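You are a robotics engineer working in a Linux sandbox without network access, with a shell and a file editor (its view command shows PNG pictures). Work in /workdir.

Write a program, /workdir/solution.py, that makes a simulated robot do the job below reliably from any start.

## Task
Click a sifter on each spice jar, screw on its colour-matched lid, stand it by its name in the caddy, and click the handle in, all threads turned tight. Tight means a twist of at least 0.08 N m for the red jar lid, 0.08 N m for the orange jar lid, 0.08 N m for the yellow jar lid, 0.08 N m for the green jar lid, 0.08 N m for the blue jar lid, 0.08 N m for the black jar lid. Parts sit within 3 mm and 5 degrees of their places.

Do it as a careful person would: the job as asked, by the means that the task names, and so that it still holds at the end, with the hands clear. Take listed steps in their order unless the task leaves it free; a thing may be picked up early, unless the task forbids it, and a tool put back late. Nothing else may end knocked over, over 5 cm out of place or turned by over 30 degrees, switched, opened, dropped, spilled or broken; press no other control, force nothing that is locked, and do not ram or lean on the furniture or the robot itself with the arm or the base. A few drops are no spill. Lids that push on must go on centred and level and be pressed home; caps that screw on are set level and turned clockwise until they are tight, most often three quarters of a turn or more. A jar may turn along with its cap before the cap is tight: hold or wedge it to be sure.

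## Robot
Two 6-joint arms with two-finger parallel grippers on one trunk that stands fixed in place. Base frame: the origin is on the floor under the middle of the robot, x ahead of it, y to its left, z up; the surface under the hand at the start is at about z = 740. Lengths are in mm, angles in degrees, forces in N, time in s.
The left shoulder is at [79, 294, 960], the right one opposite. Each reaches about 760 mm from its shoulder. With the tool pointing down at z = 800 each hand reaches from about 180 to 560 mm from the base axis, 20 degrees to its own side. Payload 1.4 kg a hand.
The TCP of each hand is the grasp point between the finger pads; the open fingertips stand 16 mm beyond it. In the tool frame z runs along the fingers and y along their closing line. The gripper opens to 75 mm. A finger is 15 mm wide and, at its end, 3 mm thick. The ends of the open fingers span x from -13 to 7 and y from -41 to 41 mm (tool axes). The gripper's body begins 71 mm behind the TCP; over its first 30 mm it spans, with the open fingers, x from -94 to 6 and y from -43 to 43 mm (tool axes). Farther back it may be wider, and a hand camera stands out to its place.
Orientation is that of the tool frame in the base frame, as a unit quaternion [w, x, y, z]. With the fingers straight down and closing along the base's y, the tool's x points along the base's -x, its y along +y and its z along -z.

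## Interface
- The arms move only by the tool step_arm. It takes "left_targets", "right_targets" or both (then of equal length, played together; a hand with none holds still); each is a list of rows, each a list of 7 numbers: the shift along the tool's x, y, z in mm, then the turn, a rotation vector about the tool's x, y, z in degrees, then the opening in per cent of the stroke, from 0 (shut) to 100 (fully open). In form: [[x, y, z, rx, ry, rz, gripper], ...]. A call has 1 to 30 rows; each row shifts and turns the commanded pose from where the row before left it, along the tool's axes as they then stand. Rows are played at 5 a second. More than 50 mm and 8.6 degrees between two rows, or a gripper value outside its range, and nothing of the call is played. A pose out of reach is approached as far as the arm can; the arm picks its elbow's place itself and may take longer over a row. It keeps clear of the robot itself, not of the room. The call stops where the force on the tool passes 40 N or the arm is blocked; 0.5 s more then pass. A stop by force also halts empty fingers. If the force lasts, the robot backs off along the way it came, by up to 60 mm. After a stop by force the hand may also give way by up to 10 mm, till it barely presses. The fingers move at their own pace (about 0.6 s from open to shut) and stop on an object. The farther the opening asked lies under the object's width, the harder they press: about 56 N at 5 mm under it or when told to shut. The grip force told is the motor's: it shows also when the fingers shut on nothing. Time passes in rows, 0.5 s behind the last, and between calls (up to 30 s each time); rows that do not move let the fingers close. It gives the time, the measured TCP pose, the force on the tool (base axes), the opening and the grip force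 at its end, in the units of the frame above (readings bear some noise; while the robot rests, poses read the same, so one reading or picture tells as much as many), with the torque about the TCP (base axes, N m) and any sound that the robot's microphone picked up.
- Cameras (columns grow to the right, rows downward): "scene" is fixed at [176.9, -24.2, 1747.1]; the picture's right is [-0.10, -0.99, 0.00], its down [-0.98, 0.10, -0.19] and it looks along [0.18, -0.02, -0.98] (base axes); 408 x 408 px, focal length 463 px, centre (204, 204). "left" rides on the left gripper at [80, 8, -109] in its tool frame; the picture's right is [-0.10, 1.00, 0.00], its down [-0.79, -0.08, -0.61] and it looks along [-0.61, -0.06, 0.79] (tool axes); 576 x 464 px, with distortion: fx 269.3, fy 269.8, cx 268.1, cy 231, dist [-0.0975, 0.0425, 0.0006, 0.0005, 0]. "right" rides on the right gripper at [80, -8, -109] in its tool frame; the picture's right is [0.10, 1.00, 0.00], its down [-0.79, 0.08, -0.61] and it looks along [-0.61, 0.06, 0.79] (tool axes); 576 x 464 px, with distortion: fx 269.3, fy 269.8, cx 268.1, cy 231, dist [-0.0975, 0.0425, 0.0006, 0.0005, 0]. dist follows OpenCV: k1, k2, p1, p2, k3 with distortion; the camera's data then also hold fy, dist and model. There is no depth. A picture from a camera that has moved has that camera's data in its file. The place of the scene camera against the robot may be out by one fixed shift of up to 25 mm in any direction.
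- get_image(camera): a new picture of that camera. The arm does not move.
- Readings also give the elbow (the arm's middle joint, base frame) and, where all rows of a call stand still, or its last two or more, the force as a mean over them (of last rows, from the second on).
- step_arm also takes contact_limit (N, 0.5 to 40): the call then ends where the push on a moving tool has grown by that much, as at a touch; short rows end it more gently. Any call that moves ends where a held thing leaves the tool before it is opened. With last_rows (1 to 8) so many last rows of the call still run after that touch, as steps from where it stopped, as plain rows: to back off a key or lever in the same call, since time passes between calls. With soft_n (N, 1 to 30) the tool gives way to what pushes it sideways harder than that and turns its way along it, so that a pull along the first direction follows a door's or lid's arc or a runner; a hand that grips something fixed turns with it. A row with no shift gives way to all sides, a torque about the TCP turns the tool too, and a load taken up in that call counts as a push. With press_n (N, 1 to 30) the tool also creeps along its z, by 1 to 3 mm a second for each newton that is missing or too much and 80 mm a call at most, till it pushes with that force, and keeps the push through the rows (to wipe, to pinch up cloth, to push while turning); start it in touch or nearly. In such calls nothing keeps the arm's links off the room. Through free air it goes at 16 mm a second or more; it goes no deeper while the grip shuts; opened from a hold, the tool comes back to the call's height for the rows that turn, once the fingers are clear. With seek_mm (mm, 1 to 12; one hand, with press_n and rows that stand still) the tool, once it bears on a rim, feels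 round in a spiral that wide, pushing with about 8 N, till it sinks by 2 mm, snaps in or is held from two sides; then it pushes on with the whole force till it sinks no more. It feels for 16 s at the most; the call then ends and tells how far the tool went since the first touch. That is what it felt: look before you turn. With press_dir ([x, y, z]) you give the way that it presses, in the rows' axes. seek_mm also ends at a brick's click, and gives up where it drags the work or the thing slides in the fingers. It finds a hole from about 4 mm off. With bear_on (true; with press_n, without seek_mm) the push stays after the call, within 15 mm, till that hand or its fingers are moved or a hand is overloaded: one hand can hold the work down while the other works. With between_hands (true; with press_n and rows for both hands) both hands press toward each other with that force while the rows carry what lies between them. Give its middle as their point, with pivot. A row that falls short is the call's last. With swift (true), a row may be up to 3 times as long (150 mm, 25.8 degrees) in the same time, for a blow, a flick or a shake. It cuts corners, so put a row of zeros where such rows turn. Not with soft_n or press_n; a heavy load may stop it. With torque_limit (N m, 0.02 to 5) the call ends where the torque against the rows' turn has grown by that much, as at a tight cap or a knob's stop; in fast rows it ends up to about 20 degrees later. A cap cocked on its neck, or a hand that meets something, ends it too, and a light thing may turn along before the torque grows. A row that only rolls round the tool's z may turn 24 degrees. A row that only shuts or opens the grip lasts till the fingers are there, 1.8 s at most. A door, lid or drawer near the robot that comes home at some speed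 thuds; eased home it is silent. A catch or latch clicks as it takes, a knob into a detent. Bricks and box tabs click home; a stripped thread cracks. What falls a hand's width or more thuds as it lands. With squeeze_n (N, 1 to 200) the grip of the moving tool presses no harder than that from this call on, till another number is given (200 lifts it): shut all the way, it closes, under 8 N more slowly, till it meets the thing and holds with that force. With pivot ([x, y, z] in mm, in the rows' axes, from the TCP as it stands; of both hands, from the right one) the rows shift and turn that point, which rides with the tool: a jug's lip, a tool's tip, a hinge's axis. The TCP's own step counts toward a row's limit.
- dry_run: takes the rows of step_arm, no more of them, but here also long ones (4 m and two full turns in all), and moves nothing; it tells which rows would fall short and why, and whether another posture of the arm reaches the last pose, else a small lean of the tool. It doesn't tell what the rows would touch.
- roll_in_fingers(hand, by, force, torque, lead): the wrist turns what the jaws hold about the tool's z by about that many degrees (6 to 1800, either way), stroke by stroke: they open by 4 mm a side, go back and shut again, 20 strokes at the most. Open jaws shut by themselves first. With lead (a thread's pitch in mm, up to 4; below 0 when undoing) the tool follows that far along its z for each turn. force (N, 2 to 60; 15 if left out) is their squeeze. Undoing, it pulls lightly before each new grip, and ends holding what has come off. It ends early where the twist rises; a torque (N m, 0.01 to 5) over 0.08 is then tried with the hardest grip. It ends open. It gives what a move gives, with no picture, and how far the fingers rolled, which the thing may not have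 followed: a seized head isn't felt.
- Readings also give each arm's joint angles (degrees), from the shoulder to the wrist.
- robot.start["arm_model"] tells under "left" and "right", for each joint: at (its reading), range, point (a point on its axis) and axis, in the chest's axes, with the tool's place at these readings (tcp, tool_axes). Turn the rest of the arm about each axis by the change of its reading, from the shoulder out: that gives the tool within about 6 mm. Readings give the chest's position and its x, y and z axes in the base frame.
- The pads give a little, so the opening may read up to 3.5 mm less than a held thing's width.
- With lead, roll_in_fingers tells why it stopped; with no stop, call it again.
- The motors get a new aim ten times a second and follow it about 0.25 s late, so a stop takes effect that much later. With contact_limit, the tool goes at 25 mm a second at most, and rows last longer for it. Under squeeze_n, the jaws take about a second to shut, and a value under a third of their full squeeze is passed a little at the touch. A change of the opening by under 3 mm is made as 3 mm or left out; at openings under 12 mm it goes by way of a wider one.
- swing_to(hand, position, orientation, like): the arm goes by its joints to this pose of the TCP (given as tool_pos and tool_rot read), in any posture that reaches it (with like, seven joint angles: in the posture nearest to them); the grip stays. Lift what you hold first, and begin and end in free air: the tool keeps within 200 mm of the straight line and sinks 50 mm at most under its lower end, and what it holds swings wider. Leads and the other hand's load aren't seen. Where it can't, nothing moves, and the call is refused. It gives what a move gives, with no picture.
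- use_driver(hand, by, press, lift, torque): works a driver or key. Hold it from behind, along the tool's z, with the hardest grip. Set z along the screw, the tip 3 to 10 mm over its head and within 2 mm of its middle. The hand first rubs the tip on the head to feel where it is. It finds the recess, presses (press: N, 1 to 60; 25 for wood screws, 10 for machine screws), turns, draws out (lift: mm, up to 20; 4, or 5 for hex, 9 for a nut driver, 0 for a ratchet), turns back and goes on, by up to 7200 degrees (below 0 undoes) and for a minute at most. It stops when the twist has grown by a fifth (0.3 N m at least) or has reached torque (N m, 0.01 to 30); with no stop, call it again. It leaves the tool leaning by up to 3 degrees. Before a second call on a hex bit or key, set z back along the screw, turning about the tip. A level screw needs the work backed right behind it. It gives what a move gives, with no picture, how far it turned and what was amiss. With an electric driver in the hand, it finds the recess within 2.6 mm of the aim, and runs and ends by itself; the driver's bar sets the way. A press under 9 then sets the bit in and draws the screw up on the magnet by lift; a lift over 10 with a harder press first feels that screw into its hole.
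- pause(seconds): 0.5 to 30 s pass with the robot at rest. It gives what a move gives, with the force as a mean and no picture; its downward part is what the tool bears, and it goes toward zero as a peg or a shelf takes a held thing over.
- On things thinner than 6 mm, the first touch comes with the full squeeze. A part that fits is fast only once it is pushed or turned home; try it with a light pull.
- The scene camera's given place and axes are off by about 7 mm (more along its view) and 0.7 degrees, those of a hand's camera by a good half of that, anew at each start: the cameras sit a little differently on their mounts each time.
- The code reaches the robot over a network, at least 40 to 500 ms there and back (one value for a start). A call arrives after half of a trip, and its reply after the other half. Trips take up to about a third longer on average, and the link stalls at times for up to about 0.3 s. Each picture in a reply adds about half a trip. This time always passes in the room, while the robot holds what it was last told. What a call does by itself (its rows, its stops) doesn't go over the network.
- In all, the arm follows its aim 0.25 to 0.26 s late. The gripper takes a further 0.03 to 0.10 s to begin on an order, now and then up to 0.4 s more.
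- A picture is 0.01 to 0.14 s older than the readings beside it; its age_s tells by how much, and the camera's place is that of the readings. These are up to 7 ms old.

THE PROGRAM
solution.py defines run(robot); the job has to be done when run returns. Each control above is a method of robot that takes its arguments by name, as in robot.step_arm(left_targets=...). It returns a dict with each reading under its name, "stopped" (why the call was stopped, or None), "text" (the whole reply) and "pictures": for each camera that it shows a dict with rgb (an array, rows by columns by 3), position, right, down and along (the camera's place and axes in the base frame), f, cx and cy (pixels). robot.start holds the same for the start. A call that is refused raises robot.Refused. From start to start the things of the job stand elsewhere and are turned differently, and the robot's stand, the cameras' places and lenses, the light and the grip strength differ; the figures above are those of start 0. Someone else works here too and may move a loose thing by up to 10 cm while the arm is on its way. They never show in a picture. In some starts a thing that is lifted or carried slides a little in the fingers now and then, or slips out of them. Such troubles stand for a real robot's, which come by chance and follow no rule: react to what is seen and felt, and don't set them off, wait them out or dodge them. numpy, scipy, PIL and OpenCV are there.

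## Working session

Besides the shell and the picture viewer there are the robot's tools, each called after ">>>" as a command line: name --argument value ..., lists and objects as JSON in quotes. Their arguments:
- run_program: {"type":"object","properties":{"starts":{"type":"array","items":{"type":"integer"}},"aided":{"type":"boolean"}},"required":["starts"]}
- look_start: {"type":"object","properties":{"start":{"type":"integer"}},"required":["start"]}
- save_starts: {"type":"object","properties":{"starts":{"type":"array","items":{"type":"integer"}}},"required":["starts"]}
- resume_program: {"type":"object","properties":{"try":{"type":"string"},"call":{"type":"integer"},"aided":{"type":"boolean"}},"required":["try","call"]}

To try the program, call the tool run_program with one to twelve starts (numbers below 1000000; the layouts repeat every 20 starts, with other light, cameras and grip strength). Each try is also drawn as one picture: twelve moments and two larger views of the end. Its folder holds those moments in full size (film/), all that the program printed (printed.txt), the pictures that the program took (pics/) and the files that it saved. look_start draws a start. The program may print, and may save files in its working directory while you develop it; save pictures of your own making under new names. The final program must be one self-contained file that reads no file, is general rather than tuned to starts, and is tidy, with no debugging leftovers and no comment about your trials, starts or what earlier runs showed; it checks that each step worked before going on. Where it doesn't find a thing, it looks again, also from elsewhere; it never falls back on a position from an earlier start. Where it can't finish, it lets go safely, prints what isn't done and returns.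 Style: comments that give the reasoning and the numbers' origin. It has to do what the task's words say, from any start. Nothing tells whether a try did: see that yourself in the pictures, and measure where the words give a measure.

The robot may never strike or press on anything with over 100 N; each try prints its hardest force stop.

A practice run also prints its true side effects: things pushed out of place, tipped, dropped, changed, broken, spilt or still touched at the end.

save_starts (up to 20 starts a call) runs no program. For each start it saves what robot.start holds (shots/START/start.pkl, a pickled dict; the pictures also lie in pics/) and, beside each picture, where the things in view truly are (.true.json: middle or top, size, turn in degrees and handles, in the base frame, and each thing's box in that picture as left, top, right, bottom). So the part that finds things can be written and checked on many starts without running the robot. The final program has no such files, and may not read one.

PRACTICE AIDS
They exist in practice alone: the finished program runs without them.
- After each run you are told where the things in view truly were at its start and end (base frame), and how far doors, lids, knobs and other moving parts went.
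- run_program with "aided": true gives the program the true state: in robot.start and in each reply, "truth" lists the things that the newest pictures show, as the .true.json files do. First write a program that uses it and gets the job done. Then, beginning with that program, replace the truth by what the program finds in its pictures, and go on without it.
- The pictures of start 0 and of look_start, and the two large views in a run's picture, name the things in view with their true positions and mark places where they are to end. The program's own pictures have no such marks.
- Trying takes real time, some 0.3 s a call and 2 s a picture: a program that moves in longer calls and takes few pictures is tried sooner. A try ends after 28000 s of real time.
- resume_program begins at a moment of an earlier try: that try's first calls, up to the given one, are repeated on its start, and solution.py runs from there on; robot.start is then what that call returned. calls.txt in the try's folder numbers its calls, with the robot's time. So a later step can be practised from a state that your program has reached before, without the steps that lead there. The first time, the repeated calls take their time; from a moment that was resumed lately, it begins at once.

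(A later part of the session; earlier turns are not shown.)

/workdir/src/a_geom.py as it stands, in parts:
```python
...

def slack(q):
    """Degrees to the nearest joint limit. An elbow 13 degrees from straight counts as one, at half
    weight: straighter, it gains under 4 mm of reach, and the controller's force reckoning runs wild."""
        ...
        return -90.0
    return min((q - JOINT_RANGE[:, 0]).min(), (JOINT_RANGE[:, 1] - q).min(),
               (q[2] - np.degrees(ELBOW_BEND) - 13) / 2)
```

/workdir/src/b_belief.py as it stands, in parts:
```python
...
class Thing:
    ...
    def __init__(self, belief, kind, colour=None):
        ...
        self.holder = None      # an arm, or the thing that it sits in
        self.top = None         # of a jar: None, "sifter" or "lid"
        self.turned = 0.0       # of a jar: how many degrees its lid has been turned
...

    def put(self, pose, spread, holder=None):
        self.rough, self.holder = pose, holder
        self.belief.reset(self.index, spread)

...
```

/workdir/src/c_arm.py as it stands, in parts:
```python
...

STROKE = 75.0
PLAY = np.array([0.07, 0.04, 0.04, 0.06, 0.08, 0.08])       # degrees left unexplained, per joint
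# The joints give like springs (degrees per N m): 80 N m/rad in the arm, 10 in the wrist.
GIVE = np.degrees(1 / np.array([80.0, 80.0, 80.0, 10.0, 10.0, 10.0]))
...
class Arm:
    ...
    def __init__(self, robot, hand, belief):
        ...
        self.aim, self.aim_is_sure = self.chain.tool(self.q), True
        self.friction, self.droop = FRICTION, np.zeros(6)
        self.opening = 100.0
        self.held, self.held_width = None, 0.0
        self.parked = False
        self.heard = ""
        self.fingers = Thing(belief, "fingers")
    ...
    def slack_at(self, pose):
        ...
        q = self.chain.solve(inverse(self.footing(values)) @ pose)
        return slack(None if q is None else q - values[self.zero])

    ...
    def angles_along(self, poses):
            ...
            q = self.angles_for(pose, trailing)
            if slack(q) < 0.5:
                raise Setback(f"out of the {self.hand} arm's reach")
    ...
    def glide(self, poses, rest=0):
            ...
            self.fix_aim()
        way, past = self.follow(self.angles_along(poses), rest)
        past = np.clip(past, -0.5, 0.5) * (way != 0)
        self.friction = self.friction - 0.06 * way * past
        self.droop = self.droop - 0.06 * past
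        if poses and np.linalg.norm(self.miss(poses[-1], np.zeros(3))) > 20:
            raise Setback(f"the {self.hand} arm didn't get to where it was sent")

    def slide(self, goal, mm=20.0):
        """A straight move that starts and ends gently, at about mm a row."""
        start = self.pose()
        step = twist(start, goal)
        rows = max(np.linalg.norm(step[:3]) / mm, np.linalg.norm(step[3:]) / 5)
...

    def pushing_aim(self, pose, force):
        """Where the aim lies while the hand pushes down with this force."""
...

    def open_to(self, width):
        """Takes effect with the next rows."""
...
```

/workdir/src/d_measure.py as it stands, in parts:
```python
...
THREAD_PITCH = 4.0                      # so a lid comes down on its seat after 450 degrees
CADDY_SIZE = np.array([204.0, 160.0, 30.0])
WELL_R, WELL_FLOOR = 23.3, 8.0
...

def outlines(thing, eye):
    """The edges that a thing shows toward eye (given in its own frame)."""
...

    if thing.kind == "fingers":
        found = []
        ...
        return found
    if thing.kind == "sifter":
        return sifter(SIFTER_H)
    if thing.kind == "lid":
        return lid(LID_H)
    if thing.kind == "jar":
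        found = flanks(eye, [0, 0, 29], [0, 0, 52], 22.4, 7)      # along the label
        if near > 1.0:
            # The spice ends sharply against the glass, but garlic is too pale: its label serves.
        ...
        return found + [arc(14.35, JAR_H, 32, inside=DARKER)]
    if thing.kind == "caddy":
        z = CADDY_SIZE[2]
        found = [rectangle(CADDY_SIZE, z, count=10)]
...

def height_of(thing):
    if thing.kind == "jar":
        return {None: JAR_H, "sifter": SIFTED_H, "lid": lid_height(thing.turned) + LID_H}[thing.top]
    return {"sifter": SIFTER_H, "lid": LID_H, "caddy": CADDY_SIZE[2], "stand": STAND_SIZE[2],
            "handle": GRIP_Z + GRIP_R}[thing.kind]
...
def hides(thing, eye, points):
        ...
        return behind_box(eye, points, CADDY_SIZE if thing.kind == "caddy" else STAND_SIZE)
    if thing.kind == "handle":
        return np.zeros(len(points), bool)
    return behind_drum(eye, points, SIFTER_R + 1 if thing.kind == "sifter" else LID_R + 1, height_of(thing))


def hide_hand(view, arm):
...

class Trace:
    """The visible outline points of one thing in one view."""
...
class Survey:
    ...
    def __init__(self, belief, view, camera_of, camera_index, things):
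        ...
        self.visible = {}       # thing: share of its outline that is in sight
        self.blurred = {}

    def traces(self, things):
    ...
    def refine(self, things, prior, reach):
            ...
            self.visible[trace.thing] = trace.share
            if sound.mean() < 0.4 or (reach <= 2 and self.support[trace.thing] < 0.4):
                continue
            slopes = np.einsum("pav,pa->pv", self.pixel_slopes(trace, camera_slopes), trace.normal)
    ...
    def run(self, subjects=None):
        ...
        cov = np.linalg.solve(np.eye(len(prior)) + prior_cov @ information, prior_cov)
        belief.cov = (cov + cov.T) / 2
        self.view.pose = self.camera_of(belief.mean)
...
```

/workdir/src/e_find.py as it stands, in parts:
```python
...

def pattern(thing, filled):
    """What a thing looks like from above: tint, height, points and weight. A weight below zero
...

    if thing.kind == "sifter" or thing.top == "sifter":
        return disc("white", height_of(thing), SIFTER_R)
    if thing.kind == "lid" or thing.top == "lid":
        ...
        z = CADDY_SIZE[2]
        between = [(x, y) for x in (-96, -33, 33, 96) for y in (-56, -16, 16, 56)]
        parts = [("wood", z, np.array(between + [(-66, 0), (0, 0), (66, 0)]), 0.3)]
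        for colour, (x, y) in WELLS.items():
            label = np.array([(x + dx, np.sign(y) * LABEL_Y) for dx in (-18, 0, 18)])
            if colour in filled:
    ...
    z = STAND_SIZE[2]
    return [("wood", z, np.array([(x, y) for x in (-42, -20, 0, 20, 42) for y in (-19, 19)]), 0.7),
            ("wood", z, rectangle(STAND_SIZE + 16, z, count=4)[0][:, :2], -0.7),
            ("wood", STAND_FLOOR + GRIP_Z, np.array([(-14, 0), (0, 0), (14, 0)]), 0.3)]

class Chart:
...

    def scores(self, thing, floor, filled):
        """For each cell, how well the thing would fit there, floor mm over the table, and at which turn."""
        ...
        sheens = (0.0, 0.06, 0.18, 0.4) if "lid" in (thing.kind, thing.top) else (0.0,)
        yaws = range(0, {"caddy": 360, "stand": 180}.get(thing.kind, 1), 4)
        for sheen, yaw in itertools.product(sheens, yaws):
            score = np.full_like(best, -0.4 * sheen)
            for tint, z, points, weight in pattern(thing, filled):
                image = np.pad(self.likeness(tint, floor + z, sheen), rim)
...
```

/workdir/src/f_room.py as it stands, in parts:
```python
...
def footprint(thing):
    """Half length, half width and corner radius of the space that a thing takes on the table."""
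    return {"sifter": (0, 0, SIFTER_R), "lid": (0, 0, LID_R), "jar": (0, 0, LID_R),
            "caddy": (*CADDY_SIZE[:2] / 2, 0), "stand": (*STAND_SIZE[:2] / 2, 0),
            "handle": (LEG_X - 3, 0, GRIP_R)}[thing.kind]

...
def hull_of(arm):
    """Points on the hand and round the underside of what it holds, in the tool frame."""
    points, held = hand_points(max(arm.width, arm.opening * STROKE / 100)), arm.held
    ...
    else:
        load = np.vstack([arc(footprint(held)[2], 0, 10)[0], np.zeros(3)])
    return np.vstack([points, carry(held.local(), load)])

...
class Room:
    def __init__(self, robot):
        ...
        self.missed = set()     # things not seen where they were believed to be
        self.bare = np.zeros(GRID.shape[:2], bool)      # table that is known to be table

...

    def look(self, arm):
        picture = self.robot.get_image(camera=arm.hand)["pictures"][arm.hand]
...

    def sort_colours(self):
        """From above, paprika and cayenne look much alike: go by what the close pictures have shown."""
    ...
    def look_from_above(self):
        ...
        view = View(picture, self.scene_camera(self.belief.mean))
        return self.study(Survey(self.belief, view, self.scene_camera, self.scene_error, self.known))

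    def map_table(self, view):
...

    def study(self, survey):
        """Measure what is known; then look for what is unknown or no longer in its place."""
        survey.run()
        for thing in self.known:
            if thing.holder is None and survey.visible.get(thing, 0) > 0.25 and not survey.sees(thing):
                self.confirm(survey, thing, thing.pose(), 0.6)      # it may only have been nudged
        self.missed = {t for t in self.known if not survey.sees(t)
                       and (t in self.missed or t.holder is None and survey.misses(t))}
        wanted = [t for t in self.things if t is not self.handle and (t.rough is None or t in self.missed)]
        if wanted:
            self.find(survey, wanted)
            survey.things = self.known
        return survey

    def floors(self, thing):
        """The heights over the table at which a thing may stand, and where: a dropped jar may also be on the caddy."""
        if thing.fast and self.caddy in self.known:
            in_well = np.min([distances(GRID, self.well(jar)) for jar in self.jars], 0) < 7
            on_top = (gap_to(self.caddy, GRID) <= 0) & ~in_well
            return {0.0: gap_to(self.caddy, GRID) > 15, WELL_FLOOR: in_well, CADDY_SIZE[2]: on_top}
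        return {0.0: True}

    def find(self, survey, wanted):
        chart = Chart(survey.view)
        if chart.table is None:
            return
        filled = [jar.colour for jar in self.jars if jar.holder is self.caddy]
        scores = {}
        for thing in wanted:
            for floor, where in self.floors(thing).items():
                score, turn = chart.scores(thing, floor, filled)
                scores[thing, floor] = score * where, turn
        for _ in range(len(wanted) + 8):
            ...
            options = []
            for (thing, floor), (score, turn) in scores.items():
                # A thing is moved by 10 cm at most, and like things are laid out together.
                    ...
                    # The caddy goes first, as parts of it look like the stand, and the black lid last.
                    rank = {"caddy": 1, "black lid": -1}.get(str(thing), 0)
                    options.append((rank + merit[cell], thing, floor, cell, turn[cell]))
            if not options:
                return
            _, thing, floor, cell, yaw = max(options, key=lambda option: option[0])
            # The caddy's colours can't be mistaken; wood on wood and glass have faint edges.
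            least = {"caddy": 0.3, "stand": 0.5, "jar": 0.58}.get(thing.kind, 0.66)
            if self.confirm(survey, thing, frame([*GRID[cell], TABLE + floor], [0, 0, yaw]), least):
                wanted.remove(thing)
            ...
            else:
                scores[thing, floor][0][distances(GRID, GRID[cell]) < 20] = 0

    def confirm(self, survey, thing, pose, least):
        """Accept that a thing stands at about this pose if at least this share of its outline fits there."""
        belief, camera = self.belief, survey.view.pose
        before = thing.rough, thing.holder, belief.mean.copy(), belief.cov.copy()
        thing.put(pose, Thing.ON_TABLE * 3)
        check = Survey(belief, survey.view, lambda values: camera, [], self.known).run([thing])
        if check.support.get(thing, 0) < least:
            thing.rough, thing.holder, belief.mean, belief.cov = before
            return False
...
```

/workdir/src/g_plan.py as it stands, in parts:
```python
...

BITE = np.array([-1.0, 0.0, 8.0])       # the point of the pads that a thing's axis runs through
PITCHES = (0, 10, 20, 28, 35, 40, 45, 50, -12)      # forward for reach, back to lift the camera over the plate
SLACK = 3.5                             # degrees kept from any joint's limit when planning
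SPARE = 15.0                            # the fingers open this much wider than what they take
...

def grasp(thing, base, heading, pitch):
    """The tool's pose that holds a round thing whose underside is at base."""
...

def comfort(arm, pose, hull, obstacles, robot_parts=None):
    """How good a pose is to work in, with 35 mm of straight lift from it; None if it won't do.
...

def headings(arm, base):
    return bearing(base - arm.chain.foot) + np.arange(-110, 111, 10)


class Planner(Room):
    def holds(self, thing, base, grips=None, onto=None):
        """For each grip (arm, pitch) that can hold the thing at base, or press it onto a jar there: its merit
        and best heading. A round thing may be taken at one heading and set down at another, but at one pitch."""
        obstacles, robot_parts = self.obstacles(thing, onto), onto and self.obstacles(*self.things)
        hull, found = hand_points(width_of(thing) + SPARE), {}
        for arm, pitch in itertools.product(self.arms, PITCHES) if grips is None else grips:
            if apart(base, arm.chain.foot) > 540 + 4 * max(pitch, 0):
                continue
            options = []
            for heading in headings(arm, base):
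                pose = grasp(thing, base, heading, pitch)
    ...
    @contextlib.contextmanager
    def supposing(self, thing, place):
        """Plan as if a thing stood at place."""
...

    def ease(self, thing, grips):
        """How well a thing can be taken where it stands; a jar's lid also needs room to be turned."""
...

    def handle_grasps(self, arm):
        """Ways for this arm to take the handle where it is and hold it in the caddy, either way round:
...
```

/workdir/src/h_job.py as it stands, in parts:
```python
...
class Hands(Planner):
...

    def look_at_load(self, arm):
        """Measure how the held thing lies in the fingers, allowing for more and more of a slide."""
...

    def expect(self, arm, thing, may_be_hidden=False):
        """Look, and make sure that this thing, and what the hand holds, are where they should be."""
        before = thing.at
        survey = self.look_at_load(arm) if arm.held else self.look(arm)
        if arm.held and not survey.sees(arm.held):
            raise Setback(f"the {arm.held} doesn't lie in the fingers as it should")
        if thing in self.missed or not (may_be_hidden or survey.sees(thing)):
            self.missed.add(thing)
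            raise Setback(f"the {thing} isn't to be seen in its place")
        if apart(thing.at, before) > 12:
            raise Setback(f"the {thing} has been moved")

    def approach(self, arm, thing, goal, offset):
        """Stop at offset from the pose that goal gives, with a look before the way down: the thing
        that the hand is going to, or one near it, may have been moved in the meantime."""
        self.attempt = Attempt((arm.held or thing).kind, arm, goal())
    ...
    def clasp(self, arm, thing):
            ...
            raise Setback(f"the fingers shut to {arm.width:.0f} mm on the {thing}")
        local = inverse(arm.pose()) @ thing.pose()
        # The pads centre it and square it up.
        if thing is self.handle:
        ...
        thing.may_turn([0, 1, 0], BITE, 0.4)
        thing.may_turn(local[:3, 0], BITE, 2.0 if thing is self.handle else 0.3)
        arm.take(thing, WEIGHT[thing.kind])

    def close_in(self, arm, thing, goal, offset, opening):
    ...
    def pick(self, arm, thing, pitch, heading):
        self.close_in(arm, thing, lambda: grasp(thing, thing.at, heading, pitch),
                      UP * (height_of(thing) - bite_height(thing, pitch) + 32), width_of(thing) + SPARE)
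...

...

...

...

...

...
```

```bash
cd /workdir; cp -r src src_bak_1100
cat > p1.py <<'E'
from ed import *
# ---- geometry / belief
sub('a_','''def slack(q):
''','''def slack(q, limits):
''')
sub('a_','''    return min((q - JOINT_RANGE[:, 0]).min(), (JOINT_RANGE[:, 1] - q).min(),
               (q[2] - np.degrees(ELBOW_BEND) - 13) / 2)''','''    return min((q - limits[:, 0]).min(), (limits[:, 1] - q).min(), (q[2] - np.degrees(ELBOW_BEND) - 13) / 2)''')
sub('b_','''        self.top = None         # of a jar''','''        self.fallen = False     # a jar that lies on its side
        self.top = None         # of a jar''')
sub('b_','''    def put(self, pose, spread, holder=None):
        self.rough, self.holder = pose, holder
''','''    def put(self, pose, spread, holder=None, fallen=False):
        self.rough, self.holder, self.fallen = pose, holder, fallen
''')
# ---- arm
sub('c_','''        self.friction, self.droop = FRICTION, np.zeros(6)
''','''        self.friction, self.droop, self.limits = FRICTION, np.zeros(6), JOINT_RANGE.copy()
''')
sub('c_','slack(None if q is None else q - values[self.zero])','slack(None if q is None else q - values[self.zero], self.limits)')
sub('c_','if slack(q) < 0.5:','if slack(q, self.limits) < 0.5:',2)
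between('c_','        way, past = self.follow(self.angles_along(poses), rest)','    def slide(','''        way, past = self.follow(self.angles_along(poses), rest)
        if poses and np.linalg.norm(self.miss(poses[-1], np.zeros(3))) > 20:
            # A joint that stays degrees short near the end of its range has met a stop there.
            stopped = (past[:, None] * [1, -1] > 3) & (np.abs(self.limits - self.q[:, None]) < 18)
            self.limits = np.where(stopped, self.q[:, None] + [-2, 2], self.limits)
            raise Setback(f"the {self.hand} arm didn't get to where it was sent")
        past = np.clip(past, -0.5, 0.5) * (way != 0)
        self.friction = self.friction - 0.06 * way * past
        self.droop = self.droop - 0.06 * past

''')
sub('c_','''    def pushing_aim(''','''    def ease_off(self, pose):
        """Take a push back; else the hand would dive when the fingers open."""
        if self.lift < 0:
            self.bear([pose] * 4, -self.lift * np.array([0.65, 0.35, 0.1, 0]), self.lift_point)

    def pushing_aim(''')
sub('c_','''    def open_to(''','''    def allow_slide(self, mm):
        """Between flat pads a load can slide and turn in their plane only; the handle's round bar can also roll."""
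        held, is_handle = self.held, self.held.kind == "handle"
        self.belief.loosen(held.index, mm * np.array([0.7, 0.05, 0.7, 0.05, 0.05, 0.05]))
        held.may_turn([0, 1, 0], BITE, mm * (0.3 if is_handle else 1.0))
        held.may_turn(held.local()[:3, 0], BITE, mm * is_handle)

    def open_to(''')
sub('c_','''STROKE = 75.0
''','''STROKE = 75.0
BITE = np.array([-1.0, 0.0, 8.0])       # the point of the pads that a thing's axis runs through
''')
sub('g_','''BITE = np.array([-1.0, 0.0, 8.0])       # the point of the pads that a thing's axis runs through
''','')
# ---- shapes
sub('d_','''CADDY_SIZE = np''','''FALLEN_SIZE = np.array([84.0, 46.0, 46.0])
FALLEN = frame([-40, 0, 22.5], [0, 90, 0])      # a fallen jar's foot and axis, from the table under its middle
CADDY_SIZE = np''')
between('d_','def outlines(thing, eye):','    if thing.kind == "fingers":','''def facing(eye):
    """The middle and the half width (radians) of the side that a jar or lid turns toward eye."""
    return np.arctan2(eye[1], eye[0]), np.arccos(min(1.0, LID_R / max(np.hypot(*eye[:2]), 1.0)))


def sifter_outlines(z):
    return [arc(18.8, z, 32), arc(1.7, z, 8)]


def lid_outlines(z, eye):
    toward, near = facing(eye)
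    found = flanks(eye, [0, 0, z - LID_H + 2], [0, 0, z - 2], 22.8, 4)
    if near > 0.6:
        found += [arc(22.6, z - LID_H, 14, toward, 0.8 * near)]
    if eye[2] > z:
        return found + [arc(22.6, z - 0.2, 28, toward + np.pi, np.pi - near)]
    return found + [arc(22.6, z - 0.2, 14, toward, 0.8 * near)]


def jar_outlines(jar, eye):
    toward, near = facing(eye)
    found = flanks(eye, [0, 0, 29], [0, 0, 52], 22.4, 7)      # along the label
    if near > 1.0:
        # The spice ends sharply against the glass, but garlic is too pale: its label serves.
        for z in (28.5, 52.5) if jar.colour == "blue" else (5.2, 56.0):
            found += [arc(22.4, z, 14, toward, 0.7 * near)]
    if jar.top == "lid":
        return found + lid_outlines(lid_height(jar.turned) + LID_H, eye)
    if eye[2] < JAR_H + np.hypot(*eye[:2]) / 4:     # seen from the side, its mouth doesn't show
        return found + flanks(eye, [0, 0, 8], [0, 0, 26], 22.0, 5)
    return found + (sifter_outlines(SIFTED_H) if jar.top else [arc(14.35, JAR_H, 32, inside=DARKER)])


def outlines(thing, eye):
    """The edges that a thing shows toward eye (given in its own frame)."""
    if thing.fallen:
        return [(carry(FALLEN, points), out @ FALLEN[:3, :3].T, way @ FALLEN[:3, :3].T, inside)
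                for points, out, way, inside in jar_outlines(thing, carry(inverse(FALLEN), eye))]
''')
between('d_','''    if thing.kind == "sifter":
        return sifter(SIFTER_H)''','    if thing.kind == "caddy":\n        z = CADDY_SIZE[2]','''    if thing.kind == "sifter":
        return sifter_outlines(SIFTER_H)
    if thing.kind == "lid":
        return lid_outlines(LID_H, eye)
    if thing.kind == "jar":
        return jar_outlines(thing, eye)
''')
sub('d_','''def height_of(thing):
''','''def height_of(thing):
    if thing.fallen:
        return FALLEN_SIZE[2]
''')
sub('d_','''    if thing.kind == "handle":
        return np.zeros(len(points), bool)
''','''    if thing.kind == "handle":
        return np.zeros(len(points), bool)
    if thing.fallen:
        return behind_box(eye, points, FALLEN_SIZE)
''')
# ---- survey
sub('d_','''class Trace:''','''def enough(thing):
    """The share of its outline that has to lie on edges for a thing to count as seen. In a wrong place it is
    a quarter at most; the handle's bright legs mirror what is round them, so half of theirs may not show."""
    return 0.35 if thing.kind == "handle" else 0.5


class Trace:''')
sub('d_','''            if sound.mean() < 0.4 or (reach <= 2 and self.support[trace.thing] < 0.4):
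''','''            if (self.support[trace.thing] if reach <= 2 else sound.mean()) < 0.8 * enough(trace.thing):
''')
between('d_','        belief.cov = (cov + cov.T) / 2',None,'''        self.outcome = belief.mean, (cov + cov.T) / 2
        return self.adopt()

    def adopt(self):
        self.belief.mean, self.belief.cov = (values.copy() for values in self.outcome)
        self.view.pose = self.camera_of(self.belief.mean)
        return self

    def agreement(self):
        """How well the picture shows what stands in the room, on the whole."""
        shares = [share for thing, share in self.support.items()
                  if self.visible[thing] > 0.4 and not isinstance(thing.holder, Arm)]
        return np.median(shares) if shares else 1.0

    def sees(self, thing):
        """What sits in a thing hides much of it, but vouches for it."""
        return any(share >= enough(seen) for seen, share in self.support.items() if thing in (seen, seen.holder))

    def misses(self, thing):
        return self.visible.get(thing, 0) > 0.5 and self.support[thing] < 0.8 * enough(thing) and not self.sees(thing)
''')
sub('d_','''        self.blurred = {}
''','''        self.outcome = None     # the belief's mean and covariance after the fit
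        self.blurred = {}
''')
# ---- finding
sub('e_','''def pattern(thing, filled):''','''def patch(xs, ys):
    return np.array(list(itertools.product(xs, ys)), float)


def pattern(thing, fallen, filled):''')
sub('e_','''    if thing.kind == "sifter" or thing.top == "sifter":
        return disc''','''    if fallen:
        paint, z, across = thing.colour + " lid", FALLEN_SIZE[2] - 4, (-13, -4, 4, 13)
        return [(paint, z, patch((-8, 9), across), 0.4), (paint, z, patch((-8, 0, 9), (-29, 29)), -0.4),
                (thing.colour + " spice", z, patch((-29, -19), across), 0.3),
                (paint if thing.top == "lid" else "glass", z, patch((27, 35), (-9, 0, 9)), 0.3)]
    if thing.kind == "sifter" or thing.top == "sifter":
        return disc''')
sub('e_','''        between = [(x, y) for x in (-96, -33, 33, 96) for y in (-56, -16, 16, 56)]
        parts = [("wood", z, np.array(between + [(-66, 0), (0, 0), (66, 0)]), 0.3)]''','''        between = np.vstack([patch((-96, -33, 33, 96), (-56, -16, 16, 56)), patch((-66, 0, 66), [0])])
        parts = [("wood", z, between, 0.3)]''')
sub('e_','''            label = np.array([(x + dx, np.sign(y) * LABEL_Y) for dx in (-18, 0, 18)])''','''            label = patch((x - 18, x, x + 18), [np.sign(y) * LABEL_Y])''')
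sub('e_','''np.array([(x, y) for x in (-42, -20, 0, 20, 42) for y in (-19, 19)])''','''patch((-42, -20, 0, 20, 42), (-19, 19))''')
sub('e_','''np.array([(-14, 0), (0, 0), (14, 0)])''','''patch((-14, 0, 14), [0])''')
sub('e_','def scores(self, thing, floor, filled):','def scores(self, thing, floor, fallen, filled):')
sub('e_','''        yaws = range(0, {"caddy": 360, "stand": 180}.get(thing.kind, 1), 4)
''','''        yaws = range(0, 360, 10) if fallen else range(0, {"caddy": 360, "stand": 180}.get(thing.kind, 1), 4)
''')
sub('e_','in pattern(thing, filled):','in pattern(thing, fallen, filled):')
E
python p1.py; cat t2.py | head -20; cat sim.py | head -70
```

```text
from fd import *
ims=[]
for s in (3,5,7,8,13,14,15,16):
    r=f'012_start{s}'; c=calls(r); F=Fake(with_rgb(r,-1,c[0][2]),None); room=Room(F); k=-1; A={a.hand:a for a in room.arms}; out=''
    for name,kw,rep in c[1:]:
        if name=='step_arm': A['left' if 'left_targets' in kw else 'right'].note(rep)
        else:
            k+=1; F.pic=with_rgb(r,k,rep)['pictures'][kw['camera']]; t=time.time()
            sv=room.look_from_above() if kw['camera']=='scene' else room.look(A[kw['camera']])
            e=errors(room,truth(s)); m=np.nanmedian(e,0); d=np.linalg.norm(e-m,axis=1); sup=[sv.support[t] for t in sv.support if sv.visible[t]>.5]
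            out+=' | %s %.1f sup %.2f/%.2f n%d %s %.1fs'%(m.round(),d.max(),np.median(sup),min(sup),len(sup),[str(t) for t in room.missed],time.time()-t)
            if k in(1,2): ims.append(draw(S,sv,1.4 ))
    print(s,out, A["right"].finger_sightings,room.belief.mean[A["right"].mount])
sheet([ims[i] for i in (0,1,3,8,9,11)],3)
"""offline planner test: perfect arms, no pictures"""
from dev import *
S=load(); globals().update({k:v for k,v in S.__dict__.items() if not k.startswith('__')})
L=pickle.load(open('layouts.pkl','rb'))
class Seen:
    def sees(s,t): return True
def send(a,aims,rest=0,**o):
    a.rows=getattr(a,'rows',0)+len(aims)+rest+3
    if aims: a.set_angles(a.target if a.lift<0 else aims[-1]-GIVE*a.effort(aims[-1])); 
    if not a.held: a.width=a.opening*.75
    a.heard='snap'
def follow(a,path,rest=0):
    a.rows=getattr(a,'rows',0)+len(path)+rest+3
    if path: a.set_angles(path[-1])
    if not a.held: a.width=a.opening*.75
    return np.zeros(6),np.zeros(6)
def bear(a,poses,forces,point,rest=0):
    a.lift_point=point; a.lift=-forces[-1]; follow(a,a.angles_along(poses),rest); a.heard='snap'
Arm.send=send; Arm.follow=follow; Arm.bear=bear
class J(Job):
    def look(s,a): s.pics+=1; return Seen()
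    def look_from_above(s): return type('x',(),{'view':type('y',(),{})})
    def map_table(s,v): s.bare=s.bare0
    def clasp(s,a,t):
        g=a.grip; a.grip=lambda *k,**o:None; a.send=lambda *k,**o:None; a.width=width_of(t)-1.5; a.opening=0; Job.clasp(s,a,t); del a.grip,a.send
    def turn_lid(s,a,jar,span):
        lid=a.held; jar.turned=480; s.log+='/%d'%(span[1]-span[0]); a.glide([s.aimed(a,lid.at,h) for h in np.arange(span[1],span[0],-7)]); jar.fast=True; s.let_go(a,40)
    def pick(s,a,t,p,h): s.log+=' %s%s%s%d'%(a.hand[0].upper(),(t.colour or '')[:3],t.kind[0],p); Job.pick(s,a,t,p,h)
    def set_down(s,a,p,h): s.log+='>(%d,%d)'%tuple(p[:2]); Job.set_down(s,a,p,h)
    def fit_handle(s,a,grip,seat):
        f=grip[:3,2]; s.log+=' HANDLE %s tilt %d az %d'%(a.hand,np.degrees(np.arccos(-f[2])),bearing(f)); Job.fit_handle(s,a,grip,seat)
def make(s,items):
    st=pickle.load(open(f'shots/{s}/start.pkl','rb')); j=J(type('r',(),{'start':st,'Refused':KeyError})); j.log=''; j.pics=0
    for k,c,p,yaw in items: next(t for t in j.things if t.kind==k and t.colour==c and t.rough is None).stand(*p,yaw)
    for t in j.things:
        if t.rough is None:
            free=np.min([gap_to(o,GRID) for o in j.known],0); d=np.linalg.norm(GRID-([300,-60] if t.kind=='sifter' else [290,200]),axis=-1)+1000*(free<45); t.stand(*GRID[np.unravel_index(d.argmin(),d.shape)])
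    m=np.zeros(GRID.shape[:2],np.uint8); pts=[t.at[:2] for t in j.known]; lo=min(t.at[0] for t in j.sifters); pts.append(np.array([lo+20,min(t.at[1] for t in j.jars)-30]))
    cv2.fillConvexPoly(m,cv2.convexHull(np.array([(p-GRID[0,0])[::-1]/CELL for p in pts],np.int32)),1); j.bare0=m>0
    return j
def ordered(log):
    import re; seq=[{'s':0,'l':1,'j':2}[re.match(r'[LR](?:[a-z]{3})?([slj])-?\d',w).group(1)] for w in log.split('HANDLE')[0].split() if '>' not in w]
    return seq==sorted(seq)
if __name__=='__main__':
  for s in map(int,sys.argv[1:]):
    j=make(s,L[s]); t=time.time()
    try: j.work()
    except StopIteration: pass
    print(s,'%.0fs'%(time.time()-t),'robot %.0fs'%(sum(a.rows for a in j.arms)/5),'pics',j.pics,'DONE' if j.handle.fast else 'LEFT %s'%[str(x) for x in j.jars if x.holder is None],'' if ordered(j.log) else 'ORDER',j.log,flush=True)
```

```bash
cd /workdir; cat > p2.py <<'E'
from ed import *
sub('f_','''    """Half length, half width and corner radius of the space that a thing takes on the table."""
''','''    """Half length, half width and corner radius of the space that a thing takes on the table."""
    if thing.fallen:
        return (*FALLEN_SIZE[:2] / 2, 0)
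''')
sub('f_','''round the underside of what it holds''','''round the ends of what it holds''')
sub('f_','''        load = np.vstack([arc(footprint(held)[2], 0, 10)[0], np.zeros(3)])
''','''        load = np.vstack([arc(footprint(held)[2], z, 10)[0] for z in (0, height_of(held))] + [np.zeros(3)])
''')
sub('f_','''        self.bare = np.zeros''','''        self.vacancies = []     # (thing, place), for each time that a hand's camera hasn't seen it there
        self.bare = np.zeros''')
between('f_','    def look(self, arm):','    def sort_colours(','''    def view_of(self, arm):
        picture = self.robot.get_image(camera=arm.hand)["pictures"][arm.hand]
        arm.note_picture(picture)
        view = View(picture, arm.camera())
        if arm.finger_sightings < 2 and not arm.held:
            self.sight_fingers(arm, view)
        hide_hand(view, arm)
        return view

    def fit(self, arm, view, may_stray):
        """Fit a hand camera's picture. Where that goes badly, allow for a hand that is a degree off in its
        joints, or for a load that has slid by some mm; but that is believed only if it fits clearly better."""
        belief, mean, cov = self.belief, self.belief.mean, self.belief.cov

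        def allowing(stray, slide):
            belief.mean, belief.cov = mean.copy(), cov.copy()
            belief.loosen(arm.play, stray * PLAY)
            if arm.held:
                arm.allow_slide(slide)
            return Survey(belief, view, arm.camera, np.r_[arm.index, arm.mount], self.known).run()

        best, stray = allowing(0, 0.4), 0
        if may_stray:
            other = allowing(10, 0.4)
            if other.agreement() > best.agreement() + 0.15:
                best, stray = other, 10
        for slide in (3, 8) if arm.held else ():
            if best.support.get(arm.held, 0) < 0.85:
                other = allowing(stray, slide)
                if other.support.get(arm.held, 0) > best.support.get(arm.held, 0) + 0.15:
                    best = other
        return best.adopt()

    def look(self, arm):
        view = self.view_of(arm)
        before = self.belief.mean.copy(), self.belief.cov.copy()
        survey = self.fit(arm, view, may_stray=False)
        if survey.agreement() < 0.5:        # the arm may still have been swaying
            self.belief.mean, self.belief.cov = before
            arm.send([], rest=3)
            survey = self.fit(arm, self.view_of(arm), may_stray=True)
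        self.vacancies = [(thing, place) for thing, place in self.vacancies if not survey.sees(thing)]
        self.study(survey)
        self.vacancies += [(thing, thing.at) for thing in self.missed if survey.misses(thing)]
        chart = Chart(survey.view)
        for thing in self.jars + self.lids if chart.table is not None else ():
            if thing.holder is None and not thing.fallen and thing in survey.things and survey.sees(thing):
                thing.votes[chart.colour_of(thing, survey.things)] += 1
        return survey

    def ruled_out(self, thing, place):
        """From far above, other things can pass for a part; two close looks overrule that."""
        return sum(other is thing and apart(place, vacancy) < 15 for other, vacancy in self.vacancies) >= 2

''')
sub('f_','''        return self.study(Survey(self.belief, view, self.scene_camera, self.scene_error, self.known))
''','''        survey = Survey(self.belief, view, self.scene_camera, self.scene_error, self.known).run()
        survey.support.update({thing: 0.0 for thing in survey.support if self.ruled_out(thing, thing.at)})
        return self.study(survey)
''')
between('f_','    def study(self, survey):','    def find(self','''    def study(self, survey):
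        """After the fit of what is known, look for what is unknown or no longer in its place."""
        free = [t for t in self.known if t.holder is None and t is not self.handle]
        for thing in free:
            if survey.visible.get(thing, 0) > 0.25 and not survey.sees(thing):
                self.confirm(survey, thing, thing.pose(), thing.fallen, 0.6)      # it may only have been nudged
        self.missed = {t for t in self.known
                       if not survey.sees(t) and (t in self.missed or t in free and survey.misses(t))}
        wanted = [t for t in self.things if t is not self.handle and (t.rough is None or t in self.missed)]
        if wanted:
            self.find(survey, wanted)
            survey.things = self.known
        return survey

    def postures(self, thing):
        """How a thing may be found (height over the table, fallen or not), and where: once the work has
        begun, a jar that was dropped may lie on its side or stand on the caddy."""
        found = {(0.0, False): True}
        if thing.fast and self.caddy in self.known:
            in_well = np.min([distances(GRID, self.well(jar)) for jar in self.jars], 0) < 7
            on_top = (gap_to(self.caddy, GRID) <= 0) & ~in_well
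            found = {(0.0, False): gap_to(self.caddy, GRID) > 15,
                     (WELL_FLOOR, False): in_well, (CADDY_SIZE[2], False): on_top}
        if thing.kind == "jar" and self.bare.any():
            found[0.0, True] = found[0.0, False]
        return found

''')
sub('f_','''            for floor, where in self.floors(thing).items():
                score, turn = chart.scores(thing, floor, filled)
                scores[thing, floor] = score * where, turn''','''            for posture, where in self.postures(thing).items():
                score, turn = chart.scores(thing, *posture, filled)
                scores[thing, posture] = score * where, turn''')
sub('f_','for (thing, floor), (score, turn) in scores.items():','for (thing, (floor, fallen)), (score, turn) in scores.items():')
sub('f_','''                    rank = {"caddy": 1, "black lid": -1}.get(str(thing), 0)
                    options.append((rank + merit[cell], thing, floor, cell, turn[cell]))''','''                    rank = {"caddy": 1, "black lid": -1}.get(str(thing), 0) - 0.1 * fallen
                    options.append((rank + merit[cell], thing, floor, fallen, cell, turn[cell]))''')
sub('f_','_, thing, floor, cell, yaw = max','_, thing, floor, fallen, cell, yaw = max')
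sub('f_','[0, 0, yaw]), least):','[0, 0, yaw]), fallen, least):')
sub('f_','scores[thing, floor][0][dist','scores[thing, (floor, fallen)][0][dist')
sub('f_','def confirm(self, survey, thing, pose, least):','def confirm(self, survey, thing, pose, fallen, least):')
sub('f_','''        before = thing.rough, thing.holder, belief.mean.copy(), belief.cov.copy()
        thing.put(pose, Thing.ON_TABLE * 3)
''','''        before = thing.rough, thing.holder, thing.fallen, belief.mean.copy(), belief.cov.copy()
        thing.put(pose, Thing.ON_TABLE * (5 if fallen else 3), fallen=fallen)
''')
sub('f_','''        if check.support.get(thing, 0) < least:
            thing.rough, thing.holder, belief.mean''','''        if check.support.get(thing, 0) < least or self.ruled_out(thing, thing.at):
            thing.rough, thing.holder, thing.fallen, belief.mean''')
# ---- planner
sub('g_','''SLACK = 3.5 ''','''# For a fallen jar, pitches go by its axis. At these, the hand clears the table both when the jar lies
# and when it stands; at the others it can only be laid elsewhere.
RIGHTING = (50, 55, 60, -40, -45, -50)
LAYING = (75, 90, 110, 130, -70, -90, -110, -130)
SLACK = 3.5 ''')
between('g_','def grasp(thing, base','def comfort(','''def headroom(thing, pitch=0):
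    """How far the hand has to rise to be well clear of a thing that it has let go."""
    return 32 + (LID_R if thing.fallen else height_of(thing) - bite_height(thing, pitch))


def grasp(thing, base, heading, pitch):
    """The tool's pose that holds a round thing whose underside is at base."""
    grip = pointing(UP * bite_height(thing, pitch), heading, pitch) @ frame(-BITE)
    return shifted(frame(turn=thing.pose()[:3, :3]) @ FALLEN @ grip if thing.fallen else grip, base)


''')
sub('g_','''def headings(arm, base):
    return bearing(base - arm.chain.foot) + np.arange(-110, 111, 10)
''','''def headings(arm, base):
    return bearing(base - arm.chain.foot) + np.arange(-110, 111, 10)


def headings_from_above(pitch):
    """Round a fallen jar's axis; more than 16 degrees off, the lower finger would meet the table."""
    return 180 * (pitch < 0) + np.arange(-16, 17, 8)
''')
sub('g_','''        for arm, pitch in itertools.product(self.arms, PITCHES) if grips is None else grips:
            if apart(base, arm.chain.foot) > 540 + 4 * max(pitch, 0):
                continue
            options = []
            for heading in headings(arm, base):''','''        pitches = RIGHTING + LAYING if thing.fallen else PITCHES
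        for arm, pitch in itertools.product(self.arms, pitches) if grips is None else grips:
            if apart(base, arm.chain.foot) > 540 + 4 * abs(pitch):
                continue
            options = []
            for heading in headings_from_above(pitch) if thing.fallen else headings(arm, base):''')
between('g_','    def supposing(self','    def ease(self','''    def supposing(self, thing, place, yaw=None):
        """Plan as if a thing stood at place, or, with a yaw, lay there."""
        before = thing.rough, thing.holder, thing.fallen
        thing.rough = nudged(frame(place, [0, 0, yaw or 0]), -self.belief.mean[thing.index])
        thing.holder, thing.fallen = None, yaw is not None
        yield
        thing.rough, thing.holder, thing.fallen = before

    def loose(self):
        return [t for t in self.known if t.holder is None and not t.fallen and t.kind in ("sifter", "lid", "jar")]

''')
sub('g_','''    def handle_grasps(self, arm):''','''    def bed(self, jar, here):
        """How to lay a fallen jar so that it can be stood up: the grip, and the tool's pose at the new place."""
        def best_lie(place):
            options = []
            for yaw in range(0, 360, 30):
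                with self.supposing(jar, place, yaw):
                    leg = shared(here, self.holds(jar, place, foremost(here)))
                    onward = leg and self.holds(jar, place, itertools.product(self.arms, RIGHTING))
                    if onward:
                        merit, arm, pitch, taking, laying = leg
                        options.append((merit + max(onward.values())[0] + len(onward) / 6,
                                        arm, pitch, taking, grasp(jar, place, laying, pitch)))
            return max(options, key=lambda option: option[0], default=[None])

        def liking(places):
            return -distances(places, jar.at) / 400 - np.abs(places[:, 0] - 380) / 150

        place = self.best_spot(jar, 40, liking, lambda place: best_lie(place)[0]) if here else None
        return None if place is None else best_lie(place)[1:]

    def handle_grasps(self, arm):''')
# ---- skills
between('h_','    def look_at_load(self','    def approach(self','''    def expect(self, arm, thing, may_be_hidden=False):
        """Look, and make sure that this thing, and what the hand holds, are where they should be."""
        if arm.held and not arm.still_holds():
            raise Setback(f"the {arm.held} slipped out")
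        before = thing.at
        survey = self.look(arm)
        if arm.held and not survey.sees(arm.held):
            raise Setback(f"the {arm.held} doesn't lie in the fingers as it should")
        if thing in self.missed or not (may_be_hidden or survey.sees(thing)):
            self.missed.add(thing)
            raise Setback(f"the {thing} isn't to be seen in its place")
        if apart(thing.at, before) > 12:
            raise Setback(f"the {thing} has been moved")

''')
sub('h_','''        local = inverse(arm.pose()) @ thing.pose()
''','''        local = inverse(arm.pose()) @ thing.pose() @ (FALLEN if thing.fallen else np.eye(4))
''')
sub('h_','2.0 if thing is self.handle else 0.3)\n        arm.take(thing, WEIGHT[thing.kind])\n','1.3 if thing is self.handle else 0.3)\n        arm.take(thing, WEIGHT[thing.kind])\n        arm.fumbles = 0\n')
sub('c_','''        self.parked = False
''','''        self.fumbles = 0                # how often it has failed to put its load back
        self.parked = False
''')
sub('h_','''                      UP * (height_of(thing) - bite_height(thing, pitch) + 32), width_of(thing) + SPARE)''','''                      UP * headroom(thing, pitch), width_of(thing) + SPARE)''')
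sub('h_','''        arm.take(None, 0.0)
        arm.grip(arm.width + spare)''','''        with contextlib.suppress(Setback):
            arm.ease_off(arm.pose())
        arm.take(None, 0.0)
        arm.grip(arm.width + spare)''')
sub('h_','self.let_go(arm, height_of(thing) - bite_height(thing, 0) + 32)','self.let_go(arm, headroom(thing))')
between('h_','    def shift(self','    def press_home(','''    def shift(self, thing, place, here):
        with self.supposing(thing, place):
            _, arm, pitch, taking, setting = shared(here, self.holds(thing, place, list(here)))
        self.pick(arm, thing, pitch, taking)
        self.set_down(arm, place, setting)

    def lay_down(self, arm, pose):
        """Let go in a pose that has the load on the table, from where it may roll or topple."""
        self.travel(arm, raised(pose, 18))
        arm.slide(raised(pose, -1), mm=3)
        self.note_fall(arm.held)
        self.let_go(arm, 55)

    def lay_anew(self, jar, arm, pitch, taking, pose):
        self.pick(arm, jar, pitch, taking)
        self.lay_down(arm, pose)

    def insert(self, arm, goal, seat, mouth, depth):
        """Lower the held thing into or over something. goal gives the tool's pose for a height of
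        its underside; it has gone in once it sinks from mouth to depth under a light push."""
        push, within = (4.0, 2.0) if seat.kind == "jar" else (8.0, 3.0)     # N and mm; the rim is 7 mm up or more
        arm.heard = ""
        for attempt in range(12):
            if attempt % 4 == 0:
                self.approach(arm, seat, lambda: goal(depth), UP * (mouth + 20 - depth))
            point = arm.held.local()[:3, 3]
            arm.slide(goal(mouth + 4), mm=5)
            self.expect(arm, seat, may_be_hidden=True)
            # If it keeps landing on the rim, the picture misleads: feel round it in a widening spiral.
            aside = level(137.5 * attempt, (1.2 if arm.held is self.handle else 0.8) * np.sqrt(max(attempt - 1, 0)))
            if arm.settle(shifted(goal(mouth + 3), aside), point, 0.6, tries=4) > 2.5:
                continue
            if arm.held is self.handle:     # only a tap at first: a hard landing would roll it between the pads
                arm.steer(shifted(goal(mouth - 9), aside), point, mm=1.5, rest=2)
                if arm.miss(goal(mouth - 9), point)[2] > 5.5:
                    continue
            arm.steer(shifted(goal(depth), aside), point, mm=1.5)
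            if arm.miss(goal(depth), point)[2] < max(mouth - depth - 7, 7):
                arm.bear([goal(depth)] * 2, [push / 2, push], point, rest=1)
                if arm.miss(goal(depth), point)[2] < within + attempt / 6:
                    return
                arm.take(arm.held, WEIGHT[arm.held.kind])
            self.belief.loosen(seat.index, Thing.ON_TABLE * 0.7)        # the touch may have shifted it
        raise Setback(f"the {arm.held} keeps landing on the rim of the {seat}")

''')
sub('h_','self.ease_off(arm, heading)','arm.ease_off(self.aimed(arm, lid.at, heading))',2)
between('h_','    def ease_off(self, arm','    def wind_back(','')
between('h_','    def put_back(self','    def carries(','''    def put_back(self, arm):
        """Put the handle back in its stand, or anything else down on a free place nearby."""
        thing = arm.held
        arm.fumbles += 1
        if arm.fumbles > 3:
            self.lay_aside(arm)
        elif thing is self.handle:
            seat = frame(UP * STAND_FLOOR)
            self.insert(arm, lambda z: self.handle_pose(self.stand, seat, z), self.stand, STAND_SIZE[2], STAND_FLOOR)
            thing.put(seat, LOOSE_IN_STAND, self.stand)
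            self.let_go(arm)
        else:
            pitch = attitude(self.aimed(arm, thing.at, 0))[1]
            here = {(arm, pitch): (0, 0)}
            place = self.halfway(thing, here, here)
            if place is None:
                raise Setback(f"there is no room to set the {thing} down")
            self.set_down(arm, place, self.holds(thing, place, here)[arm, pitch][1])

    def lay_aside(self, arm):
        """The last resort: lower the load, as it hangs, onto the nearest free place."""
        thing, hull, obstacles = arm.held, hull_of(arm), self.obstacles()
        lowered = raised(arm.pose(), TABLE - carry(arm.pose(), hull)[:, 2].min())
        places, gaps = self.spots(thing, 15)
        for place in places[np.argsort(distances(places, thing.at) - 10 * np.minimum(gaps, 60))]:
            turned = frame(turn=[0, 0, bearing(place - arm.chain.foot) - bearing(thing.at - arm.chain.foot)])
            pose = frame(place) @ turned @ shifted(lowered, [*-thing.at[:2], -TABLE])
            if comfort(arm, raised(pose, 10), hull, obstacles) is not None:
                self.lay_down(arm, pose)
                return
        raise Setback(f"there is no room to lay the {thing} down")

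''')
sub('h_','''    def bench_steps(self):''','''    def righting_steps(self):
        """A fallen jar is taken with the hand slanted toward its foot, so that a quarter turn stands it up.
        If it lies the wrong way round for that, it is first laid anew."""
        fallen = [jar for jar in self.jars if jar.fallen]
        for jar in fallen:
            here = self.holds(jar, jar.at)
            righting = {grip: here[grip] for grip in here if grip[1] in RIGHTING}
            with self.supposing(jar, jar.at):
                place = self.halfway(jar, righting, righting)
            if place is not None:
                yield lambda: self.shift(jar, place, righting)
            way = self.bed(jar, here)
            if way:
                yield lambda: self.lay_anew(jar, *way)
        yield from self.clearing_steps([(jar, jar.at) for jar in fallen])

    def bench_steps(self):''')
sub('h_','''        yield from self.bench_steps()
''','''        yield from self.righting_steps()
        yield from self.bench_steps()
''')
sub('h_','if setbacks > MOST_SETBACKS + 3:','if setbacks > MOST_SETBACKS + 8:')
E
python p2.py; python - <<'E'
import sys; sys.path.insert(0,'/workdir')
import dev; S=dev.load(); print('ok')
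E
cat > t27.py <<'E'
"""find fallen jars in the recorded scene pictures"""
from dev import *
import trial, rv
ims=[]
for run,k,col in (('021_start73',135,'blue'),('021_start75',18,'red'),('021_start77',29,'green')):
    n=[int(l[1:].split('|')[0]) for l in open(f'runs/{run}/log.txt') if f' pic {k} scene' in l][0]
    st=max(int(f[:-4]) for f in os.listdir(f'runs/{run}/state') if int(f[:-4])<=n)
    S=trial.build(); c=calls(run)
    class R:
        Refused=KeyError
        def get_image(s,camera): return with_rgb(run,k-1,c[n][2])
    j=trial.restore(S,R(),run,st)
    for t in j.things+j.all_lids+[a.fingers for a in j.arms]: t.fallen=False
    for a in j.arms: a.limits=S.JOINT_RANGE.copy(); a.fumbles=0
    j.vacancies=[]
    jar=next(t for t in j.jars if t.colour==col); jar.rough=None; jar.holder=None
    for a in j.arms: a.held=None
    t0=time.time(); sv=j.look_from_above(); print(run,jar,jar.fallen,jar.rough is not None and (jar.at,S.bearing(jar.pose()[:3,0])),sv.support.get(jar),'%.1fs'%(time.time()-t0))
    ch=S.Chart(sv.view)
    for f in (False,True):
        sc,tu=ch.scores(jar,0.,f,[]); i=np.unravel_index(sc.argmax(),sc.shape); print('  fallen',f,sc[i],S.GRID[i],tu[i])
    pose=jar.pose() if jar.fallen else S.frame([*S.GRID[i],740],[0,0,tu[i]])
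    for x in range(-38,44,4):
        p=S.carry(pose,[[x,y,22.5+np.sqrt(22.5**2-y*y)] for y in (-13,-4,4,13)]); print('   ',x,np.median(ch.tints(sv.view.sample(sv.view.project(p))),0))
    c0=sv.view.project(pose[:3,3]).astype(int); im=draw(S,sv,6); ims.append(im[max(c0[1]*6-240,0):c0[1]*6+240,max(c0[0]*6-240,0):c0[0]*6+240])
    if jar.fallen:
        t0=time.time(); print('  holds',{(a.hand,p):round(v[0],2) for (a,p),v in j.holds(jar,jar.at).items()}); s=next(j.righting_steps(),None); print(s and [getattr(c.cell_contents,'shape',0) and c.cell_contents or str(c.cell_contents)[:30] for c in s.__closure__],'%.1fs'%(time.time()-t0))
sheet(ims,3)
E
OMP_NUM_THREADS=1 python t27.py
```

```text
ok
021_start73 blue jar True (array([ 494.77, -212.42,  740.  ]), np.float64(65.45940211148447)) 0.95 0.7s
  fallen False 0.46479246 [ 501. -186.] 0.0
  fallen True 0.6734465 [ 495. -213.] 70.0
    -38 [-0.13  0.15  0.19]
    -34 [-0.1   0.09  0.27]
    -30 [-0.07  0.03  0.25]
    -26 [-0.07  0.02  0.25]
    -22 [-0.06  0.02  0.25]
    -18 [-0.07  0.03  0.26]
    -14 [-0.08  0.11  0.29]
    -10 [-0.18  0.37  0.03]
    -6 [-0.32  0.6  -0.2 ]
    -2 [-0.26  0.5  -0.03]
    2 [-0.29  0.52 -0.13]
    6 [-0.31  0.58 -0.15]
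    10 [-0.29  0.55 -0.28]
    14 [-0.15  0.24  0.27]
    18 [-0.18  0.22  0.27]
    22 [-0.29  0.43 -0.05]
    26 [-0.47  0.68 -0.26]
    30 [-0.52  0.74 -0.26]
    34 [-0.51  0.74 -0.26]
    38 [-0.51  0.74 -0.26]
    42 [-0.36  0.65 -0.27]
  holds {('right', 75): np.float64(-0.17), ('right', 90): np.float64(1.22)}
['blue jar', '<sol.Job object at 0x7f436c1c3', '(<sol.Arm object at 0x7f436bb4'] 1.2s
021_start75 red jar True (array([ 565.44, -173.27,  740.  ]), np.float64(73.85098345941327)) 0.9615384615384616 0.8s
  fallen False 0.620093 [ 378. -315.] 0.0
  fallen True 0.7033544 [ 564. -174.] 80.0
    -38 [-0.12  0.17  0.29]
    -34 [0.15 0.15 0.04]
    -30 [ 0.57  0.04 -0.37]
    -26 [ 0.65 -0.01 -0.4 ]
    -22 [ 0.64 -0.01 -0.39]
    -18 [ 0.65 -0.01 -0.41]
    -14 [ 0.7   0.02 -0.42]
    -10 [ 0.81  0.08 -0.4 ]
    -6 [ 0.73  0.14 -0.34]
    -2 [0.31 0.17 0.01]
    2 [0.24 0.17 0.08]
    6 [ 0.6   0.16 -0.22]
    10 [ 0.76  0.14 -0.41]
    14 [ 0.33  0.17 -0.16]
    18 [-0.11  0.19  0.29]
    22 [-0.19  0.19  0.28]
    26 [-0.21  0.19  0.23]
    30 [-0.21  0.19  0.23]
    34 [-0.18  0.18  0.3 ]
    38 [-0.13  0.13  0.2 ]
    42 [-0.03  0.03  0.01]
  holds {('right', 90): np.float64(1.43), ('right', 110): np.float64(1.2), ('right', 130): np.float64(1.01), ('right', -90): np.float64(-1.12)}
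['red jar', '<sol.Job object at 0x7f436b36d', '(<sol.Arm object at 0x7f436bb4'] 1.8s
021_start77 green jar True (array([ 406.64, -431.17,  740.  ]), np.float64(-149.81419726328465)) 0.8076923076923077 0.7s
  fallen False 0.40048963 [345.  45.] 0.0
  fallen True 0.6121079 [ 405. -429.] 210.0
    -38 [-0.15  0.18  0.15]
    -34 [-0.17  0.09 -0.  ]
    -30 [-0.15 -0.09 -0.26]
    -26 [-0.14 -0.12 -0.25]
    -22 [-0.14 -0.12 -0.23]
    -18 [-0.15 -0.12 -0.23]
    -14 [-0.2  -0.14 -0.22]
    -10 [-0.41 -0.22 -0.28]
    -6 [-0.56 -0.21 -0.26]
    -2 [-0.47 -0.1  -0.08]
    2 [-0.44 -0.07 -0.07]
    6 [-0.45 -0.08 -0.06]
    10 [-0.51 -0.18 -0.29]
    14 [-0.29 -0.01 -0.08]
    18 [-0.19  0.19  0.33]
    22 [-0.19  0.21  0.27]
    26 [-0.2   0.21  0.25]
    30 [-0.19  0.21  0.23]
    34 [-0.18  0.21  0.3 ]
    38 [-0.17  0.21  0.32]
    42 [-0.1   0.13 -0.03]
  holds {('right', 50): np.float64(0.68), ('right', 55): np.float64(0.9), ('right', 60): np.float64(0.81), ('right', -40): np.float64(2.01), ('right', -45): np.float64(2.02), ('right', -50): np.float64(1.95), ('right', -70): np.float64(1.7), ('right', -90): np.float64(0.27)}Traceback (most recent call last):
  File "/workdir/t27.py", line 27, in <module>
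    t0=time.time(); print('  holds',{(a.hand,p):round(v[0],2) for (a,p),v in j.holds(jar,jar.at).items()}); s=next(j.righting_steps(),None); print(s and [getattr(c.cell_contents,'shape',0) and c.cell_contents or str(c.cell_contents)[:30] for c in s.__closure__],'%.1fs'%(time.time()-t0))
                                                                                                                                                          ^^^^^^^^^^^^^^^^^^^^^^^^^^^^^^^^^^^^^^^^^^^^^^^^^^^^^^^^^^^^^^^^^^^^^^^^^^^^^^^^^^^
ValueError: The truth value of an array with more than one element is ambiguous. Use a.any() or a.all()
```

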